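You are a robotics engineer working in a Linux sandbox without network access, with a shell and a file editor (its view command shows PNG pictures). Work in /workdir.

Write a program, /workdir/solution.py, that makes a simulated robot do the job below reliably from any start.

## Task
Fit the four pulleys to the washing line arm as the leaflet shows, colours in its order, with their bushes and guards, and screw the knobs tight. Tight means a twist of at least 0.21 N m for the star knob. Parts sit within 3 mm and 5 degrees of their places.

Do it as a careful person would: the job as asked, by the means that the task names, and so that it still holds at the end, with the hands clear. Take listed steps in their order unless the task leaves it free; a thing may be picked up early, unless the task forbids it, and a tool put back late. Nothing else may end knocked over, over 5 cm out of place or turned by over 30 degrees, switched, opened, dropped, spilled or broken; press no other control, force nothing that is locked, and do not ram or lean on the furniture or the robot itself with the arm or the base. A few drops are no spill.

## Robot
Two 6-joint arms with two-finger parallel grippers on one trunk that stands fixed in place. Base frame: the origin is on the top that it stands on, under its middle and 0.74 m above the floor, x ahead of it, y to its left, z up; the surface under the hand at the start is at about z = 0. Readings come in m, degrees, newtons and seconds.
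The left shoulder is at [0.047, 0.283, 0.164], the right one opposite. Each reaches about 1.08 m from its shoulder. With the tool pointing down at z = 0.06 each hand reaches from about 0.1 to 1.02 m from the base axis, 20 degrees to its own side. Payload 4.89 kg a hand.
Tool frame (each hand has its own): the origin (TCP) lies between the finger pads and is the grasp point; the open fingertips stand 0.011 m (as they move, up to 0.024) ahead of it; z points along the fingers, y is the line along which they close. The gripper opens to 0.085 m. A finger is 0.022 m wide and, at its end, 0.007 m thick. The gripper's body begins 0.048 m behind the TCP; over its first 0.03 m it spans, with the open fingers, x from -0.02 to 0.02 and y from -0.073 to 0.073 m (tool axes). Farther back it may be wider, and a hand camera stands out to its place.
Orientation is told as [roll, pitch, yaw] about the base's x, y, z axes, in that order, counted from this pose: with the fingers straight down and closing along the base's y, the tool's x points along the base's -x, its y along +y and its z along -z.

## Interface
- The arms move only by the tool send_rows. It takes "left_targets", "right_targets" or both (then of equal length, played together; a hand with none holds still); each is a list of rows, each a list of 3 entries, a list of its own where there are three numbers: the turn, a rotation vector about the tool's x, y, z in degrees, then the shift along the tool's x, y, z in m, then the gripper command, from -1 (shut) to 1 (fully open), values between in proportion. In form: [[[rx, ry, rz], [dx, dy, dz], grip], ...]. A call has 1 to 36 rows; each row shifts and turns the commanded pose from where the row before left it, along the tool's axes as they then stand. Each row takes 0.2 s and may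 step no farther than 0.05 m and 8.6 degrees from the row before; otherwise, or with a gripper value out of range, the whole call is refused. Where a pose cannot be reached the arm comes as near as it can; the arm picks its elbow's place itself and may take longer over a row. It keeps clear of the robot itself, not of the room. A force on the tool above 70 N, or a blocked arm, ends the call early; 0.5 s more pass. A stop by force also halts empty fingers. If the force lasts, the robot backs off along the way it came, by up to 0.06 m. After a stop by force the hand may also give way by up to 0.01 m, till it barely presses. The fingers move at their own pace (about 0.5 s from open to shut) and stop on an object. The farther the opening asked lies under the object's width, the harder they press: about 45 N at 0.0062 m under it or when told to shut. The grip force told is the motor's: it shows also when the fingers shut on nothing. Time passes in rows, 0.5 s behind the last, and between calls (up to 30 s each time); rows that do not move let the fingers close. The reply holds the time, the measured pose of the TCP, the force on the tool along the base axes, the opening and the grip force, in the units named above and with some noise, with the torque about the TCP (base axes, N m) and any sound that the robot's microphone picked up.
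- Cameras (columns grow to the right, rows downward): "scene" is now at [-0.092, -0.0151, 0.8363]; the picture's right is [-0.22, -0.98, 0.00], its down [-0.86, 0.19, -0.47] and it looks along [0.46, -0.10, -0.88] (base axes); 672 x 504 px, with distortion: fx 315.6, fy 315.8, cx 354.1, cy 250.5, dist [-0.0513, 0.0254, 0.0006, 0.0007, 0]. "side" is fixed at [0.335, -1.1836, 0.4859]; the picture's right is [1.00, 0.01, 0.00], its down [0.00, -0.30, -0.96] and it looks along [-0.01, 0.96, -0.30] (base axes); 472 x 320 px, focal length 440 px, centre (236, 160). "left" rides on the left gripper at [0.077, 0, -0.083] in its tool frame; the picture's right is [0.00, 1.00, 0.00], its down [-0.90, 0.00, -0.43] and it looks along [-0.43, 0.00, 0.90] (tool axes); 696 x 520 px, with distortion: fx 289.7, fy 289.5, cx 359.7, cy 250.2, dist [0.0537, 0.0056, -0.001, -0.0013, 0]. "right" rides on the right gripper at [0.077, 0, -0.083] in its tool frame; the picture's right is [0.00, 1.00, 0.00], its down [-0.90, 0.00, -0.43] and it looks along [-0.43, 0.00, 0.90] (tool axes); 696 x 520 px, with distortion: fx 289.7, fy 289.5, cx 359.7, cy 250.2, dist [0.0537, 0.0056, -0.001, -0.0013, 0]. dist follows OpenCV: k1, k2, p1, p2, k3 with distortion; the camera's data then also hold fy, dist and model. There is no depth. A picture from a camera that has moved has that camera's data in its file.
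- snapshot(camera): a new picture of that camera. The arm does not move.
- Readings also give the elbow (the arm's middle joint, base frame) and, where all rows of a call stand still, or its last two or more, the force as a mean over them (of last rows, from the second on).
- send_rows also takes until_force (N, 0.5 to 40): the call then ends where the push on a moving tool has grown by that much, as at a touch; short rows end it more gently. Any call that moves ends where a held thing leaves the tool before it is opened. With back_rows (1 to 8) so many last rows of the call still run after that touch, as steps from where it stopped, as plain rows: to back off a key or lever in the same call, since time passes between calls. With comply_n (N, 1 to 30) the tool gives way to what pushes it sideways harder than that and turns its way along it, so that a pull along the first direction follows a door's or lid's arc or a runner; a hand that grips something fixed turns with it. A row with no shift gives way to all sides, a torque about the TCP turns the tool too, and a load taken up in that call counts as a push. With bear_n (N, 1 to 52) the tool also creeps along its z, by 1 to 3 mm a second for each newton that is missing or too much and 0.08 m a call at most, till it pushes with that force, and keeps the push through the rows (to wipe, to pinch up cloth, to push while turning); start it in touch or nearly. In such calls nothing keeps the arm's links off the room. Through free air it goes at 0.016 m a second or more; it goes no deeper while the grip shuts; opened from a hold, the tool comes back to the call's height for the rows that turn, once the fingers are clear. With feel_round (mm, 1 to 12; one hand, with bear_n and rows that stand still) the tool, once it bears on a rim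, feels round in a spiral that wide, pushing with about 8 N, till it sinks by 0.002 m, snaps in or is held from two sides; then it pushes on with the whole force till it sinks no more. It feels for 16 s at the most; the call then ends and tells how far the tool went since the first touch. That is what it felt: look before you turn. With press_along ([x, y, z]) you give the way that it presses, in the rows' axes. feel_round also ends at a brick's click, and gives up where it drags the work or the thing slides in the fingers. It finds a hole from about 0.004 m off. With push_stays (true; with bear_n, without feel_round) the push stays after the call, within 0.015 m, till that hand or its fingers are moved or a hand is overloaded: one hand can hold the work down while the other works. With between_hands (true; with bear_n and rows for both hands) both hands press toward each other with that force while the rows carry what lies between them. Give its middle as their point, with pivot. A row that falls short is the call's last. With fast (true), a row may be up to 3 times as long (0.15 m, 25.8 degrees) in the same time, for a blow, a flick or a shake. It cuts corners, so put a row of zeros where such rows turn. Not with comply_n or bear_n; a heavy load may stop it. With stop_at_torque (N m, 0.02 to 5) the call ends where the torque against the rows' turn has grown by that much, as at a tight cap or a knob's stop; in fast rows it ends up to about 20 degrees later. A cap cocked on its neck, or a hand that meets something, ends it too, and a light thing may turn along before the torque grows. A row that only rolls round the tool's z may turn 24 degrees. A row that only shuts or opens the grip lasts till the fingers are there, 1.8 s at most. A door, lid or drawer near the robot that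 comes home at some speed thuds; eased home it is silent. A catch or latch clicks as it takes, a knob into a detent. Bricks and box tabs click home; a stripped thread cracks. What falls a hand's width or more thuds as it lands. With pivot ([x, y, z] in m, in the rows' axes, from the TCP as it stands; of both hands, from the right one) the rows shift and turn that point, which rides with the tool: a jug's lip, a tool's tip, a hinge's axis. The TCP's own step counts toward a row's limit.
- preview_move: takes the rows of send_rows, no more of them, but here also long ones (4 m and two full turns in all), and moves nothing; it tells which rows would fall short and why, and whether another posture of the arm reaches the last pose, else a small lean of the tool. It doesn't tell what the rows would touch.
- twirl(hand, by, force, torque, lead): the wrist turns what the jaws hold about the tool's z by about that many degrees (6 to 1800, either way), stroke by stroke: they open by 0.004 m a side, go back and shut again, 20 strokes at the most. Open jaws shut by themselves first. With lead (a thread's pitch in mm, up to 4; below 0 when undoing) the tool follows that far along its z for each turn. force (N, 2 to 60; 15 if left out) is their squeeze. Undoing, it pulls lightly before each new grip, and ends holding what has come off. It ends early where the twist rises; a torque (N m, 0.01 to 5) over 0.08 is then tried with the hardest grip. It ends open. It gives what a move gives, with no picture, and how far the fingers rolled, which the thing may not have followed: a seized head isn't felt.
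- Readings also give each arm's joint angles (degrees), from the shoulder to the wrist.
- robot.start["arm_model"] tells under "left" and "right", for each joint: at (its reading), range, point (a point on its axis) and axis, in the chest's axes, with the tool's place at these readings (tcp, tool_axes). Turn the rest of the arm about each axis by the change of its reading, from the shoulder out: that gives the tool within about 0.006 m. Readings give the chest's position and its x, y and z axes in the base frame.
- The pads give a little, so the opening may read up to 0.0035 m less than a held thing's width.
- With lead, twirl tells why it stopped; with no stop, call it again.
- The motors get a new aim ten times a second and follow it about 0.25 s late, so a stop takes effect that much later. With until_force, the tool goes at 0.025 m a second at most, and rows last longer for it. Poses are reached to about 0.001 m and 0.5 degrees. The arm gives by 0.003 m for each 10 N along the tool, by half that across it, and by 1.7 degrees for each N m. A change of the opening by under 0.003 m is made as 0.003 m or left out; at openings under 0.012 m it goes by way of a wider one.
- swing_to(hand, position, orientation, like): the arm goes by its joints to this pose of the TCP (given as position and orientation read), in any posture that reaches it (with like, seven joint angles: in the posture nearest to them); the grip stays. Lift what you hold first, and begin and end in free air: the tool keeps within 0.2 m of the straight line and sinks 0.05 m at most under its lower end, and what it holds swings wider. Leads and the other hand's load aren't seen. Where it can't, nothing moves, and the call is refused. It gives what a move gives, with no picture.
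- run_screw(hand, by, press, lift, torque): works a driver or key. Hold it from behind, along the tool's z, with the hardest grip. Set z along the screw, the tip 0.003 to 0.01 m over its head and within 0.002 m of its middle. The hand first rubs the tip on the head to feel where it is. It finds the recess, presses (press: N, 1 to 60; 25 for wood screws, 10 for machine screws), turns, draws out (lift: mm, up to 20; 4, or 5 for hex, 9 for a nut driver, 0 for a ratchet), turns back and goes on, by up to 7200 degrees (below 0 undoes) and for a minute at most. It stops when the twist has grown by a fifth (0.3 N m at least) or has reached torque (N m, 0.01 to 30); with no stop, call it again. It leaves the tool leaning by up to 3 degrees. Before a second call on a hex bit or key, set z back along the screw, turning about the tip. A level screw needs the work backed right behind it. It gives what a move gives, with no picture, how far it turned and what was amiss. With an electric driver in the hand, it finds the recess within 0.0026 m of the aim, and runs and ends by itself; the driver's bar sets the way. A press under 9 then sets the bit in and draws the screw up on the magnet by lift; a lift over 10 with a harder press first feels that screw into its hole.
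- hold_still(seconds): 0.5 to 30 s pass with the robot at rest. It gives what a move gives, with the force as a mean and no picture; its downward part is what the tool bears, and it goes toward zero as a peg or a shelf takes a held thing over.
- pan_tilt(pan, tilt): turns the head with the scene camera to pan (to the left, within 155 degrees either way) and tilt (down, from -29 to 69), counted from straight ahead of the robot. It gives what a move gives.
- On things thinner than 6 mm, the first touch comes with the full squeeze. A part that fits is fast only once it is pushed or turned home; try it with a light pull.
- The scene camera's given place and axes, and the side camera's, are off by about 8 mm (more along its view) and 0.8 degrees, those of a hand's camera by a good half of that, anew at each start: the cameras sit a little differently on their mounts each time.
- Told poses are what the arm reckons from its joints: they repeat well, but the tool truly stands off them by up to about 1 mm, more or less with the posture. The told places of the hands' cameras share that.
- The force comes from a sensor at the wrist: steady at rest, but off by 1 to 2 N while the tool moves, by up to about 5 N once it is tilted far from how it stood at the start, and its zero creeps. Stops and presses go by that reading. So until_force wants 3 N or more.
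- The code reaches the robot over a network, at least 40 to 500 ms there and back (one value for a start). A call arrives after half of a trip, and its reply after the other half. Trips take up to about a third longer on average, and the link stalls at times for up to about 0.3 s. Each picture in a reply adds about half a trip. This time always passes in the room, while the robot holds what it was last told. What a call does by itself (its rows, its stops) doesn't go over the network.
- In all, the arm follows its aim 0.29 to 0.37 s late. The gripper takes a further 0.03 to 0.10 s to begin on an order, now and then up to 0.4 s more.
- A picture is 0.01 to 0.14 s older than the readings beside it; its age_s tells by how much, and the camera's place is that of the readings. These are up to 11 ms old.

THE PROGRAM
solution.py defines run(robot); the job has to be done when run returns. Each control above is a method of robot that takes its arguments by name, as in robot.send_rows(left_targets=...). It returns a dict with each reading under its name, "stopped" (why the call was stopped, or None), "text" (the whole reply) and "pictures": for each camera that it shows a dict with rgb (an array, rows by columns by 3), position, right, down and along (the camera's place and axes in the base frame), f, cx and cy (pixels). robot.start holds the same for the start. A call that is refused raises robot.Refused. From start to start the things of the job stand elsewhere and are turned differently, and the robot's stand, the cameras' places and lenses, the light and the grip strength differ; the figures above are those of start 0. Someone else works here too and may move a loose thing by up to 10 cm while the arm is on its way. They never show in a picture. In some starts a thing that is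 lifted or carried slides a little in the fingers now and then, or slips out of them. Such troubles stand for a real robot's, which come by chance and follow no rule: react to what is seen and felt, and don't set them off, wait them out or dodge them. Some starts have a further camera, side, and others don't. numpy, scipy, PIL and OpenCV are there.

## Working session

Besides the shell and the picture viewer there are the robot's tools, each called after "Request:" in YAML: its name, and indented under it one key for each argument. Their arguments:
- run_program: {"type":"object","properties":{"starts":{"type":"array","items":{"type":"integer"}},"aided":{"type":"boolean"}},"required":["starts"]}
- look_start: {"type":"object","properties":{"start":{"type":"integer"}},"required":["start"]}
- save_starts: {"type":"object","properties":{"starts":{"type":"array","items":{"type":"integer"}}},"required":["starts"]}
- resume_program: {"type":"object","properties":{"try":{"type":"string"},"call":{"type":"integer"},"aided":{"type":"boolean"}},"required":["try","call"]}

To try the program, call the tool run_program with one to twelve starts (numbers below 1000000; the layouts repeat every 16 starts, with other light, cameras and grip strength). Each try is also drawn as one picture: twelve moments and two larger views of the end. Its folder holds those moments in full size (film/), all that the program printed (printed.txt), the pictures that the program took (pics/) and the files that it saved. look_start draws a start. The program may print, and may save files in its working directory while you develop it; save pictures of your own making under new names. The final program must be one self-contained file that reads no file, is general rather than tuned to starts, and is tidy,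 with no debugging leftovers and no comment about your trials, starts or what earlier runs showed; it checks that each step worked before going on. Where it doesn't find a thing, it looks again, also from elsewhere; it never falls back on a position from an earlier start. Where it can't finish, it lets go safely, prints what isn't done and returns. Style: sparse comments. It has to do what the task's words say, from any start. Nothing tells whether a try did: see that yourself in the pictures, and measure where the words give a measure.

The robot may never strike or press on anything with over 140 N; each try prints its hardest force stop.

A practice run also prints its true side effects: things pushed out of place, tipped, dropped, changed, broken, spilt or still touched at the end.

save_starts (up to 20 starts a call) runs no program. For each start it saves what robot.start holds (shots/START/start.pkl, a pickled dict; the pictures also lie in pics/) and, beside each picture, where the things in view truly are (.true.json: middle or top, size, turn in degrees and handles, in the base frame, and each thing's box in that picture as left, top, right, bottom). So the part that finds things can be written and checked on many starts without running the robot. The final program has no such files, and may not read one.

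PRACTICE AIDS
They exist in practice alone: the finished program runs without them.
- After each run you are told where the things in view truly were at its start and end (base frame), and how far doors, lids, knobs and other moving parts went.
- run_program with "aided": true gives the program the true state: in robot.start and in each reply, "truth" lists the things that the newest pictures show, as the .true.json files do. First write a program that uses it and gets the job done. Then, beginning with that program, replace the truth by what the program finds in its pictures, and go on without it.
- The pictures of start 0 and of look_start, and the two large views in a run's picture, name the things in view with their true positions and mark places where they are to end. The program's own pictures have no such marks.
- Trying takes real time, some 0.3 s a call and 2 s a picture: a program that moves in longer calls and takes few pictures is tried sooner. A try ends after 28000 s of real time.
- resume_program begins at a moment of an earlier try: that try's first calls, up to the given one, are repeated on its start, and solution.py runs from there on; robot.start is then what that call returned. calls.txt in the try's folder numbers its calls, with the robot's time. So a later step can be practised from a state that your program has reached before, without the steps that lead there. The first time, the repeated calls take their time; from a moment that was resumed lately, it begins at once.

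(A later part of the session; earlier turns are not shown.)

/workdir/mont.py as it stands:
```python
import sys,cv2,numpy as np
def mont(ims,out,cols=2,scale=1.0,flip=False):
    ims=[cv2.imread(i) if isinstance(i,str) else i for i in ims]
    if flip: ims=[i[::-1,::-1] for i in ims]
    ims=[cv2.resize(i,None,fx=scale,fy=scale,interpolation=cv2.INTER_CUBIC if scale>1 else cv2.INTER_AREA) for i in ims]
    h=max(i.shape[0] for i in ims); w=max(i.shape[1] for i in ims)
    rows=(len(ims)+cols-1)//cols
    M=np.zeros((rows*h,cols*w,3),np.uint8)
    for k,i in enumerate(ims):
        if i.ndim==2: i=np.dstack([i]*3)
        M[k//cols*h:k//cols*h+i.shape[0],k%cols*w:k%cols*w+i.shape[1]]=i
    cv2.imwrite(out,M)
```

```bash
cd /workdir && cat src/a_view.py src/b1_find.py
```

```text
"""Fits bushes, pulleys, guards and star knobs to the washing line arm."""
import itertools
from typing import NamedTuple

import cv2
import numpy as np
from scipy.ndimage import map_coordinates
from scipy.optimize import least_squares
from scipy.spatial.transform import Rotation as Rot

UP = np.array([0.0, 0.0, 1.0])
BAR_TOP, STUD_TOP, STUD_RADIUS, STUD_PITCH = 0.02, 0.066, 0.00375, 0.09


class Shape(NamedTuple):
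    radius: float
    height: float
    held: float  # width between the pads
    tips: float  # height of the fingertips over the part's foot
    seat: float  # height of its foot once it is on the stud
    rings: tuple  # round edges seen from above: (radius, height)


BUSH = Shape(0.013, 0.022, 0.0135, 0.006, 0.0198, ((0.0042, 0.0218), (0.0068, 0.0215), (0.013, 0.0015)))
PULLEY = Shape(0.026, 0.017, 0.0515, 0.002, 0.0222, ((0.0072, 0.0161), (0.0259, 0.0166)))
GUARD = Shape(0.0295, 0.016, 0.021, 0.0078, 0.037, ((0.0043, 0.0159), (0.0109, 0.0156), (0.0295, 0.0064)))
KNOB = Shape(0.016, 0.019, 0.03, 0.005, 0.065, ((0.004, 0.0191), (0.0133, 0.0191)))
SHAPES = {"bush": BUSH, "guard": GUARD, "knob": KNOB, "red": PULLEY, "green": PULLEY, "blue": PULLEY, "yellow": PULLEY}


def unit(v):
    return np.asarray(v, float) / np.linalg.norm(v)


def at(xy, z):
    return np.array([xy[0], xy[1], z], float)


def heading(angle):
    return np.stack([np.cos(angle), np.sin(angle), np.zeros_like(angle)], -1)


def apart(a, b):
    return float(np.hypot(a[0] - b[0], a[1] - b[1]))


def vertex(a, b, c):
    """Offset of the peak of the parabola through three samples."""
    return 0.5 * (a - c) / np.minimum(a + c - 2 * b, -1e-9)


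class View:
    """A picture with its camera; mount corrects the told place and turn."""

    def __init__(self, pic, mount=np.zeros(6), hidden=None):
        self.hidden = hidden
        self.rgb = np.ascontiguousarray(pic["rgb"], np.float32)
        self.told_p = np.array(pic["position"], float)
        self.told_R = Rot.from_matrix(np.array([pic["right"], pic["down"], pic["along"]]).T).as_matrix()
        self.K = np.array([[pic["f"], 0, pic["cx"]], [0, pic.get("fy", pic["f"]), pic["cy"]], [0, 0, 1.0]])
        self.dist = np.array(pic.get("dist", np.zeros(5)), float)
        self.remount(mount)

    def remount(self, mount):
        self.p = self.told_p + self.told_R @ mount[:3]
        self.R = self.told_R @ Rot.from_rotvec(mount[3:]).as_matrix()

    def project(self, points):
        q = (np.asarray(points) - self.p) @ self.R
        depth = np.maximum(q[..., 2], 1e-3)
        x, y = np.clip(q[..., 0] / depth, -2, 2), np.clip(q[..., 1] / depth, -2, 2)
        k1, k2, p1, p2, k3 = self.dist
        r2 = x * x + y * y
        k = 1 + r2 * (k1 + r2 * (k2 + r2 * k3))
        u = x * k + 2 * p1 * x * y + p2 * (r2 + 2 * x * x)
        v = y * k + p1 * (r2 + 2 * y * y) + 2 * p2 * x * y
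        return np.stack([u * self.K[0, 0] + self.K[0, 2], v * self.K[1, 1] + self.K[1, 2]], -1)

    def rays(self, uv):
        uv = np.asarray(uv, float).reshape(-1, 1, 2)
        n = cv2.undistortPointsIter(uv, self.K, self.dist, None, None, (3, 30, 1e-9)).reshape(-1, 2)
        return np.c_[n, np.ones(len(n))]

    def land(self, rays, z):
        d = rays @ self.R.T
        return self.p + d * ((z - self.p[2]) / d[:, 2])[:, None]

    def sample(self, points):
        """The colours at a grid of points, and which of them the picture shows."""
        uv = self.project(points).astype(np.float32)
        img = cv2.remap(self.rgb, uv[..., 0], uv[..., 1], cv2.INTER_CUBIC, borderMode=cv2.BORDER_REPLICATE)
        shown = (uv > 2).all(-1) & (uv < np.array(self.rgb.shape[1::-1]) - 3).all(-1)
        if self.hidden:
            shown &= ~self.hidden(self.p, points)
        return img.clip(0, 255), shown

    def plan(self, corner, shape, z, res):
        """The plane at height z seen from above (rows along x)."""
        x, y = np.meshgrid(corner[0] + res * np.arange(shape[0]), corner[1] + res * np.arange(shape[1]), indexing="ij")
        return self.sample(np.dstack([x, y, np.full_like(x, z)]))


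# ---------------------------------------------------------------- finding things

COLOURS = ("red", "green", "blue", "yellow")
AREA_CORNER, AREA_SIZE = np.array([-0.1, -0.85]), np.array([1.0, 1.7])
LEAFLET_WIDTH, LEAFLET_HEIGHT, LEAFLET_LEAN = 0.42, 0.297, np.radians(35)


def tones(img):
    """Log brightness, log red/green and log green/blue."""
    r, g, b = np.moveaxis(np.log(img + 12.0), -1, 0)
    return np.stack([(r + g) / 2, r - g, g - b], -1).astype(np.float32)


def wood_tone(t, valid):
    warm = valid & (t[..., 1] > 0.05) & (t[..., 2] > 0.22) & (t[..., 2] < 0.9) & (t[..., 0] > 4.2)
    return np.median(t[warm if warm.sum() > 50 else valid], axis=0)


def materials(t, wood):
    """Masks of what each pixel may show, judged against the wood."""
    light, rg, gb = np.moveaxis(t - wood, -1, 0)
    blue = (rg < -0.36) & (gb < -0.5) & (rg + gb < -1.0)
    green = (rg < -0.45) & (gb > -0.35)
    grey = (rg < 0.2) & ~blue & ~green
    masks = {
        "red": (rg > 0.4) & (gb < 0.1),
        "green": green,
        "blue": blue,
        "yellow": (gb > 0.22) & (rg < 0.4) & (rg > -0.4),
        "guard": grey & (rg + gb < -0.25) & (light > -0.7),
        "knob": grey & (rg + gb < -0.15) & (light < -0.5),
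    }
    masks["wood"] = ~np.any(list(masks.values()), axis=0)
    masks["bush"] = masks["yellow"]
    return masks


class Part:
    def __init__(self, name, xy, score):
        self.name, self.shape, self.xy, self.score = name, SHAPES[name], xy, score


class TableMap:
    """One picture as a map of materials on the table."""

    def __init__(self, view, z=0.01, res=0.002, corner=AREA_CORNER, size=AREA_SIZE):
        self.view, self.res, self.corner = view, res, np.asarray(corner)
        img, self.valid = view.plan(corner, np.round(np.asarray(size) / res).astype(int), z, res)
        t = tones(cv2.GaussianBlur(img, (0, 0), 0.7))
        self.wood = wood_tone(t, self.valid)
        self.masks = {k: (m & self.valid).astype(np.float32) for k, m in materials(t, self.wood).items()}

    def cell(self, xy):
        ij = np.round((np.asarray(xy)[:2] - self.corner) / self.res).astype(int)
        return tuple(np.clip(ij, 0, np.array(self.valid.shape) - 1))

    def share(self, name, region, reach, angle=0.0):
        """For each cell, the share of a material in a region (a test on x, y) round it."""
        n = int(reach / self.res) + 1
        x, y = np.mgrid[-n:n + 1, -n:n + 1] * self.res
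        c, s = np.cos(angle), np.sin(angle)
        kernel = region(c * x + s * y, c * y - s * x).astype(np.float32)
        return cv2.filter2D(self.masks[name], -1, kernel / kernel.sum(), borderType=cv2.BORDER_CONSTANT)

    def ring(self, name, inner, outer):
        return self.share(name, lambda x, y: (np.hypot(x, y) >= inner) & (np.hypot(x, y) <= outer), outer)

    def parts(self):
        """Whatever looks like a loose part."""
        found = []
        for name in COLOURS + ("guard", "knob", "bush"):
            r = SHAPES[name].radius
            fill = self.ring(name, 0.2 * r, 0.95 * r)
            halo = self.ring(name, 1.15 * r + 0.005, 1.15 * r + 0.013)
            wood = self.ring("wood", 1.15 * r + 0.005, 1.15 * r + 0.013)
            score = cv2.GaussianBlur(fill - halo, (0, 0), 0.002 / self.res)
            top = score == cv2.dilate(score, np.ones((int(r / self.res) * 2 + 1,) * 2, np.uint8))
            for ij in np.argwhere(top & (score > 0.4) & (wood > 0.35)):
                value = min(score[tuple(ij)], 0.25 + 0.75 * wood[tuple(ij)])
                found.append(Part(name, self.corner + ij * self.res, float(value)))
        kept = []
        for part in sorted(found, key=lambda p: -p.score):
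            if all(apart(part.xy, other.xy) > max(part.shape.radius, other.shape.radius) for other in kept):
                kept.append(part)
        return kept

    def best_fit(self, terms, angles):
        """Place, angle and score where the weighted shares (weight, material, region) sum highest."""
        best = (None, 0.0, -1.0)
        for angle in np.radians(angles):
            score = sum(w * self.share(name, region, 0.26, angle) for w, name, region in terms)
            if score.max() > best[2]:
                ij = np.unravel_index(score.argmax(), score.shape)
                best = (self.corner + np.array(ij) * self.res, angle, float(score.max()))
        return best

    def fit(self, terms):
        rough = np.degrees(self.best_fit(terms, np.arange(-42, 43, 6))[1])
        return self.best_fit(terms, rough + np.arange(-4, 4.1, 1))

    def bar(self):
        return self.fit([(0.5, "guard", lambda x, y: (abs(x) < 0.017) & (abs(y) < 0.195)),
                         (0.4, "wood", lambda x, y: (abs(abs(x) - 0.035) < 0.012) & (abs(y) < 0.17)),
                         (0.1, "wood", lambda x, y: (abs(x) < 0.017) & (abs(abs(y) - 0.225) < 0.02))])

    def leaflet(self):
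        """The middle of the leaflet's lower edge."""
        half = LEAFLET_WIDTH / 2
        return self.fit([(0.2, "guard", lambda x, y: (abs(x - 0.015) < 0.015) & (abs(y) < half)),
                         (0.3, "guard", lambda x, y: (abs(x - 0.1) < 0.05) & (abs(y) < half - 0.04)),
                         (0.35, "wood", lambda x, y: (abs(x + 0.015) < 0.015) & (abs(y) < half)),
                         (0.15, "wood", lambda x, y: (abs(x - 0.015) < 0.015) & (abs(abs(y) - half - 0.02) < 0.02))])

    def left_edge(self):
        """The y at which the table top ends on the left."""
        rows = slice(self.cell((0.35, 0))[0], self.cell((0.65, 0))[0])
        first = self.cell((0, 0.47))[1]
        wooden = cv2.blur(self.masks["wood"][rows], (3, 1)).mean(0)[first:] > 0.4
        return 0.47 + self.res * np.argmin(np.r_[wooden, False])
```

```bash
cd /workdir && cat src/b2_measure.py src/c_hand.py dev.py ld.py; ls; ls runs
```

```text
def leaflet_point(leaflet, right, up):
    """A point on the sheet, counted from the middle of its lower edge."""
    back = heading(leaflet[1])
    slope = back * np.sin(LEAFLET_LEAN) + UP * np.cos(LEAFLET_LEAN)
    return at(leaflet[0], 0.01) + np.multiply.outer(right, np.cross(back, UP)) + np.multiply.outer(up, slope)


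def read_colours(view, leaflet):
    """The colours of the row of pulleys drawn in step 3, from the wall plate on."""
    res = 0.0005
    img, shown = view.sample(leaflet_point(leaflet, *np.meshgrid(np.arange(-0.04, 0.14, res), np.arange(0.14, 0.235, res))))
    if shown.mean() < 0.3:
        return None
    t = tones(cv2.GaussianBlur(img, (0, 0), 1.5))
    _, rg, gb = np.moveaxis(t - np.median(t[shown], axis=0), -1, 0)
    inks = {"red": (rg > 0.3) & (gb < 0.25), "green": (rg < -0.2) & (gb > -0.1),
            "blue": (gb < -0.18) & (rg < -0.05), "yellow": (gb > 0.35) & (abs(rg - 0.15) < 0.25)}
    blobs = []
    for name, ink in inks.items():
        wide = cv2.morphologyEx((ink & shown).astype(np.uint8), cv2.MORPH_CLOSE, np.ones((5, 5), np.uint8))
        wide = cv2.morphologyEx(wide, cv2.MORPH_OPEN, np.ones((7, 13), np.uint8))  # drops the arrows
        blobs.append([(*(c * res), name) for c in cv2.connectedComponentsWithStats(wide)[3][1:]])
    best, order = 0.004, None
    for row in map(sorted, itertools.product(*blobs)):
        steps = np.diff([b[:2] for b in row], axis=0)
        uneven = abs(steps - steps.mean(0)).max()
        if 0.012 < steps[:, 0].mean() < 0.027 and abs(steps[:, 1].mean()) < 0.008 and uneven < best:
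            best, order = uneven, [b[2] for b in row]
    return order


# ---------------------------------------------------------------- measuring

def grain_matches(views, centre, res, search):
    """Rays to the same bits of wood grain in pairs of views."""
    half, shape = 15, (int(0.44 / res), int(0.6 / res))
    corner = centre - res * np.array(shape) / 2
    grain, usable = [], []
    for view in views:
        img, shown = view.plan(corner, shape, 0.0, res)
        t = tones(cv2.GaussianBlur(img, (0, 0), 0.8))
        wood = (materials(t, wood_tone(t, shown))["wood"] & shown).astype(np.float32)
        grain.append(t[..., 0] - cv2.GaussianBlur(t[..., 0], (0, 0), 3))
        usable.append(cv2.blur(wood, (2 * half + 11,) * 2) > 0.995)
    edge, matches = half + search, []
    for a, b in itertools.combinations(range(len(views)), 2):
        rows = []
        both = (usable[a] & usable[b])[edge:-edge:half + 5, edge:-edge:half + 5]
        for i, j in edge + (half + 5) * np.argwhere(both):
            m = cv2.matchTemplate(grain[b][i - edge:i + edge + 1, j - edge:j + edge + 1],
                                  grain[a][i - half:i + half + 1, j - half:j + half + 1], cv2.TM_CCOEFF_NORMED)
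            k, l = np.unravel_index(m.argmax(), m.shape)
            if m[k, l] > 0.5 and 0 < min(k, l) and max(k, l) < 2 * search:
                cuts = np.array([m[k - 1:k + 2, l], m[k, l - 1:l + 2]])
                moved = np.array([k, l]) - search + vertex(*cuts.T)
                sharp = np.maximum(cuts @ [-1, 2, -1], 1e-6)
                rows.append([i, j, i + moved[0], j + moved[1], *np.sqrt(sharp / sharp.max())])
        if rows:
            rows = np.array(rows)
            spots = [np.c_[corner + res * rows[:, c:c + 2], np.zeros(len(rows))] for c in (0, 2)]
            matches.append((views[a], views[a].rays(views[a].project(spots[0])),
                            views[b], views[b].rays(views[b].project(spots[1])), rows[:, 4:]))
    return matches


def calibrate(views, centre):
    """How a hand camera truly sits on its mount, or None."""
    def misfit(mount):
        for view in views:
            view.remount(mount)
        gaps = [((a.land(ra, 0) - b.land(rb, 0))[:, :2] * weight).ravel() for a, ra, b, rb, weight in matches]
        return np.concatenate(gaps + [0.03 * mount]) * 1000

    mount = np.zeros(6)
    for view in views:
        view.remount(mount)
    for res, search, scales in ((0.0012, 24, (5, 1)), (0.0008, 5, (0.5, 0.2))):
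        matches = grain_matches(views, centre, res, search)
        if len(matches) < len(views):
            return None
        for scale in scales:
            mount = least_squares(misfit, mount, loss="cauchy", f_scale=scale, x_scale=0.005).x
    left = abs(misfit(mount))
    return mount if len(left) > 200 and np.median(left) < 0.35 else None


def stud_map(view, corner, shape, res):
    """For each place, how much the picture looks as if a stud stood there."""
    i, j = np.indices(shape)
    across = np.dstack([view.p[1] - corner[1] - res * j, corner[0] + res * i - view.p[0]])
    far = np.linalg.norm(across, axis=2) + 1e-9
    across /= far[..., None]
    sides = np.zeros((2,) + shape)
    for band in np.linspace(BAR_TOP + 0.002, STUD_TOP - 0.004, 12).reshape(3, 4):
        plans = [view.plan(corner, shape, z, res) for z in band]
        mean = cv2.GaussianBlur(np.mean([np.log(img + 12) for img, _ in plans], axis=0), (0, 0), 0.8)
        gx, gy = np.gradient(mean, axis=(0, 1))
        edge = np.linalg.norm(gx * across[..., :1] + gy * across[..., 1:], axis=2)
        other = np.linalg.norm(gy * across[..., :1] - gx * across[..., 1:], axis=2)
        edge = (edge ** 2 / (edge ** 2 + 9 * other ** 2 + 0.03 ** 2) * np.all([s for _, s in plans], axis=0)).astype(np.float32)
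        for side, r in zip(sides, (-STUD_RADIUS / res, STUD_RADIUS / res)):
            side += cv2.remap(edge, (j + r * across[..., 1]).astype(np.float32),
                              (i + r * across[..., 0]).astype(np.float32), cv2.INTER_LINEAR) / 3
    return sides.min(0) * (far > 0.04)


def stud_bearing(view, xy):
    """The direction across the line of sight, and how far along it the stud lies from xy."""
    across = np.cross(UP, unit(at(xy, 0) - at(view.p, 0)))
    u, z = np.linspace(-0.007, 0.007, 71), np.linspace(BAR_TOP + 0.003, STUD_TOP - 0.005, 60)
    img, shown = view.sample(at(xy, 0) + u[None, :, None] * across + z[:, None, None] * UP)
    if not shown.all() or not 0.04 < apart(view.p, xy) < 0.2:
        return None
    smooth = cv2.GaussianBlur(np.log(img + 12), (0, 0), sigmaX=1, sigmaY=3)
    edge = np.sqrt(np.linalg.norm(np.gradient(smooth, axis=1), axis=2)).mean(0)
    peaks = [first + edge[first:first + 17].argmax() for first in (8, 46)]
    low, high = [u[k] + (u[1] - u[0]) * np.clip(vertex(*edge[k - 1:k + 2]), -1, 1) for k in peaks]
    return (across[:2], (low + high) / 2) if abs(high - low - 2 * STUD_RADIUS) < 0.0009 else None


def find_studs(views, centre, angle):
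    """The places of the four studs near a rough place and angle of the bar, or None."""
    res, steps = 0.0006, STUD_PITCH * np.array([1.5, 0.5, -0.5, -1.5])
    half = abs(heading(angle + np.pi / 2)[:2]) * (steps[0] + 0.012) + 0.045
    corner, shape = centre - half, tuple((2 * half / res).astype(int))
    votes = cv2.dilate(sum(stud_map(v, corner, shape, res) for v in views).astype(np.float32), np.ones((3, 3), np.uint8))
    best, studs = 0.0, None
    for turn in angle + np.radians(np.arange(-5, 5.1, 0.25)):
        row = np.outer(steps, heading(turn + np.pi / 2)[:2])
        total = sum(np.sqrt(cv2.warpAffine(votes, np.array([[1, 0, -d[1]], [0, 1, -d[0]]]), shape[::-1])) for d in row / res)
        if total.max() > best:
            best, studs = total.max(), corner + res * np.array(np.unravel_index(total.argmax(), shape)) + row
    if studs is None:
        return None
    for stud in list(studs) * 2:
        seen = [b for b in (stud_bearing(v, stud) for v in views) if b]
        if len(seen) < 2 or np.linalg.svd(np.array([b[0] for b in seen]))[1][1] < 0.35:
            return None
        across, off = map(np.array, zip(*seen))
        stud += least_squares(lambda d: across @ d - 1000 * off, [0, 0], loss="soft_l1", f_scale=0.1).x / 1000
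    spacing = np.linalg.norm(np.diff(studs, axis=0), axis=1)
    straight = abs(np.diff(studs, 2, axis=0)).max() < 0.002
    return studs if straight and abs(spacing - STUD_PITCH).max() < 0.0015 else None


def plate_first(views, studs):
    """The studs in order from the wall plate."""
    def plate_share(row):
        out = at(unit(row[0] - row[-1]), 0)
        side, z = np.meshgrid(np.r_[-0.038:-0.025:6j, 0.025:0.038:6j], np.linspace(0.03, 0.07, 12))
        points = at(row[0], 0) + 0.078 * out + side[..., None] * np.cross(UP, out) + z[..., None] * UP
        pale = []
        for view in views:
            img, shown = view.sample(points)
            whole = tones(view.rgb[::4, ::4])
            pale.extend(materials(tones(img), wood_tone(whole, np.ones(whole.shape[:2], bool)))["guard"][shown])
        return np.mean(pale) if pale else 0.5

    return max((studs, studs[::-1]), key=plate_share)


class RingFit:
    """Scores poses of a round part by the edges that a picture shows along its rings."""

    def __init__(self, view, shape):
        self.view, self.shape = view, shape
        gv, gu = np.gradient(cv2.GaussianBlur(np.sqrt(view.rgb), (0, 0), 0.9), axis=(0, 1))
        uu, vv, uv = (gu * gu).sum(2), (gv * gv).sum(2), (gu * gv).sum(2)
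        power = uu + vv + 1e-9
        self.field = np.dstack([uu - vv, 2 * uv]) / (power + 0.3 * np.sqrt(power))[..., None]

    def rings(self, feet, axis):
        """Scores by ring and by place of the part's foot."""
        feet = np.atleast_2d(feet)
        e1 = unit(np.cross(axis, [0.53, 0.85, 0.01]))
        turn = heading(np.linspace(0, 2 * np.pi, 48, endpoint=False))
        circle = turn[:, :1] * e1 + turn[:, 1:2] * np.cross(axis, e1)
        scores = []
        for radius, height in self.shape.rings:
            uv = self.view.project(feet[:, None] + height * axis + radius * circle)
            du, dv = np.moveaxis(np.roll(uv, 1, 1) - np.roll(uv, -1, 1), -1, 0)
            f = [map_coordinates(self.field[..., c], [uv[..., 1], uv[..., 0]], order=1) for c in (0, 1)]
            scores.append(((f[0] * (dv * dv - du * du) - 2 * f[1] * du * dv) / (du * du + dv * dv + 1e-12)).mean(1))
        return np.array(scores)

    def score(self, feet, axis=UP):
        return self.rings(feet, axis).mean(0)

    def slide(self, foot, reach, axis=UP):
        """The best place at the same height within reach, and its score."""
        for span, n in ((reach, int(reach / 0.0005)), (0.0005, 5)):
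            x, y = np.mgrid[-n:n + 1, -n:n + 1].reshape(2, -1) * span / n
            feet = foot + np.c_[x, y, 0 * x]
            scores = self.score(feet, axis)
            foot = feet[scores.argmax()]
        return foot, float(scores.max())


def lobe_angle(view, foot):
    """The direction of one of a knob's six lobes, in degrees."""
    away = np.arctan2(foot[1] - view.p[1], foot[0] - view.p[0])
    angles = away + np.radians(np.arange(-90, 90, 2.0))
    img, _ = view.sample(foot + 0.0175 * UP + np.linspace(0.0138, 0.016, 6)[:, None, None] * heading(angles))
    dark = -tones(img)[..., 0].mean(0)
    return np.degrees(np.angle(np.sum((dark - dark.mean()) * np.exp(6j * angles)))) / 6


# ---------------------------------------------------------------- moving

FULL_OPEN = 0.085
CAMERA_AT = np.array([0.077, 0.0, -0.083])
FAST, SLOW, CREEP = 0.045, 0.012, 0.003  # metres a row


def axes(angles):
    return Rot.from_euler("xyz", angles, degrees=True).as_matrix() @ np.diag([-1.0, 1.0, -1.0])


def pose(p, yaw=0.0, pitch=0.0, roll=0.0):
    return np.array([p[0], p[1], p[2], roll, pitch, yaw], float)


def shifted(q, d):
    return np.r_[q[:3] + d, q[3:]]


def tip_reach(width):
    """How far the fingertips stand ahead of the TCP at this opening."""
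    return np.sqrt(0.05715 ** 2 - (width / 2 - 0.006) ** 2) - 0.033


class Hand:
    """One arm. A pose is (x, y, z, roll, pitch, yaw); a path is a list of (pose, step)."""

    def __init__(self, robot, name):
        self.robot, self.name = robot, name
        self.side = 1 if name == "left" else -1
        self.mount, self.offset = np.zeros(6), np.zeros(3)
        self.studs = None
        self.opening = FULL_OPEN
        self.aim = np.r_[robot.start[name + "_position"], robot.start[name + "_orientation"]]
        self.read(robot.start)

    def read(self, reply, follow=False):
        self.reply = reply
        self.now = np.r_[reply[self.name + "_position"], reply[self.name + "_orientation"]]
        self.now[5] += 360 * np.round((self.aim[5] - self.now[5]) / 360)
        self.width = reply[self.name + "_grip_width"]
        self.force = np.array(reply[self.name + "_force"])
        self.joints = np.array(reply[self.name + "_joint angles"])
        off = abs(self.now - self.aim)
        arrived = not reply["stopped"] and off[:3].max() < 0.004 and off[3:].max() < 2
        if follow or not arrived:
            self.aim = self.now.copy()
        return arrived

    def rows(self, path, turn=8.0):
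        rows, poses, last = [], [], self.aim
        grip = float(np.clip(2 * self.opening / FULL_OPEN - 1, -1, 1))
        for goal, step in path:
            change = goal - last
            n = int(np.ceil(max(1, np.linalg.norm(change[:3]) / step, abs(change[3:]).sum() / turn)))
            for q in np.linspace(last, goal, n + 1)[1:]:
                R = axes(last[3:])
                spin = Rot.from_matrix(R.T @ axes(q[3:])).as_rotvec(degrees=True)
                rows.append([spin.tolist(), (R.T @ (q[:3] - last[:3])).tolist(), grip])
                poses.append(q)
                last = q
        return rows, poses

    def move(self, path, opening=None, settle=0, **options):
        """Plays the path; tells whether the tool got to its end."""
        if opening is not None:
            self.opening = opening
        end = path[-1][0] if path else self.aim
        rows, poses = self.rows(list(path) + [(end, FAST)] * settle)
        for i in range(0, len(rows), 36):
            reply = self.robot.send_rows(**{self.name + "_targets": rows[i:i + 36]}, **options)
            self.aim = poses[i:i + 36][-1].copy()
            if not self.read(reply, follow="bear_n" in options):
                return False
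        return True

    def grip(self, opening):
        self.move([], opening, settle=1)
        return self.width

    def reaches(self, poses):
        rows, _ = self.rows([(q, 0.12) for q in poses], turn=45)
        try:
            reply = self.robot.preview_move(**{self.name + "_targets": rows})
        except self.robot.Refused:
            return False
        return "fall short" not in reply["text"]

    def look(self):
        pic = dict(self.robot.snapshot(camera=self.name)["pictures"][self.name])
        pic["position"] = pic["position"] - self.offset
        tcp, R, width = self.now[:3], axes(self.now[3:]), self.width

        def behind_fingers(eye, points):
            start, ray = (eye - tcp) @ R, (points - eye) @ R
            share = (0.013 - start[0]) / np.minimum(ray[..., 0], -1e-6)
            y, z = abs(start[1] + share * ray[..., 1]), start[2] + share * ray[..., 2]
            depth = tip_reach(width) + 0.004 - z
            gap = (y < 0.33 * width - 0.004) & (z > -0.03)
            return (share < 1) & (depth > 0) & (y < width / 2 + 0.014 + 0.8 * depth) & ~gap

        return View(pic, self.mount, behind_fingers)


import sys, pickle, time, traceback
class Spy:
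    """development only: logs calls and keeps pictures"""
    def __init__(s, robot):
        s.r = robot; s.start = robot.start; s.Refused = robot.Refused; s.pics = []; s.n = 0; s.last = robot.start
    def __getattr__(s, name):
        def call(**kw):
            rep = getattr(s.r, name)(**kw)
            if name == 'preview_move':
                print('   prev', rep['text'][:200]); return rep
            s.n += 1
            if name == 'snapshot':
                c = kw['camera']; p = dict(rep['pictures'][c]); p['rgb'] = cv2.imencode('.png', p['rgb'])[1]
                s.pics.append(dict(cam=c, pic=p, truth=rep.get('truth'), n=s.n, last={k: v for k, v in s.last.items() if k not in ('pictures', 'truth', 'text')}))
                print('  #%d pic %d %s' % (s.n, len(s.pics) - 1, c)); return rep
            s.last = rep
            h = kw.get('hand') or ('left' if 'left_targets' in kw else 'right')
            extra = {k: v for k, v in rep.items() if not k.startswith(('left', 'right', 'chest', 'head', 'stopped ')) and k not in ('text', 't', 'truth', 'pictures') and v is not None}
            if 'stopped' in extra: extra['stopped'] = extra['stopped'].split('; the comm')[0].replace('the force on the tool changed by as much as was asked', 'touch').replace('stopped in ', '').replace(' (%s hand)' % h, '')
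            opts = {k: v for k, v in kw.items() if not k.endswith('targets') and k != 'hand'}
            print('  #%d %.0fs %s %s' % (s.n, rep['t'], name[:5], h[0]), opts or '', np.round(np.array(rep[h + '_position']) * 1000, 1).tolist(), rep[h + '_orientation'], 'F', rep[h + '_force'], 'Mz', rep[h + '_moment'][2], 'w%.1f' % (rep[h + '_grip_width'] * 1000), rep[h + '_grasp_force'], extra or '')
            return rep
        return call
_run = run
def run(robot):
    out = sys.stdout; sys.stdout = open('log.txt', 'w', buffering=1); spy = Spy(robot); t = time.time()
    try:
        _run(spy)
    except Exception:
        traceback.print_exc(file=sys.stdout); traceback.print_exc(file=out)
    finally:
        print('real %.0f cpu %.0f' % (time.time() - t, time.process_time()))
        pickle.dump(spy.pics, open('pics.pkl', 'wb')); sys.stdout.close(); sys.stdout = out
import pickle,glob,cv2,numpy as np
from mont import mont
for f in sorted(glob.glob('/workdir/src/*.py')): exec(open(f).read())
def load(run):
    P=pickle.load(open(glob.glob(f'/workdir/runs/{run:03d}_*/pics.pkl')[0],'rb'))
    for p in P: p['pic']['rgb']=cv2.imdecode(p['pic']['rgb'],1)
    return P
def bgr(i): return np.ascontiguousarray(np.clip(i,0,255).astype(np.uint8)[:,:,::-1])
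np.set_printoptions(suppress=True,linewidth=200,precision=3)
import json,time
def short(n): 
    a=n.split(); return a[0] if a[-1]=='pulley' else a[-1]
def truth(s):
    T={}
    for f in glob.glob(f'/workdir/shots/{s}/pics/*.true.json'):
        for t in json.load(open(f))['things']:
            if 'leaflet' not in t['name']: T[(short(t['name']),tuple(t['centre']))]=1
    return list(T)
def shot(s): return pickle.load(open(f'/workdir/shots/{s}/start.pkl','rb'))
cal0.py
cal1.py
dev.py
exp1.py
exp2.py
fix0.npy
geo0.py
ld.py
lib0.py
m0.py
mont.py
pics
r0.py
r1.py
runs
s0.py
shots
solution.py
src
start0
t.py
v
002_start0
003_start0
004_start0
005_start9
```

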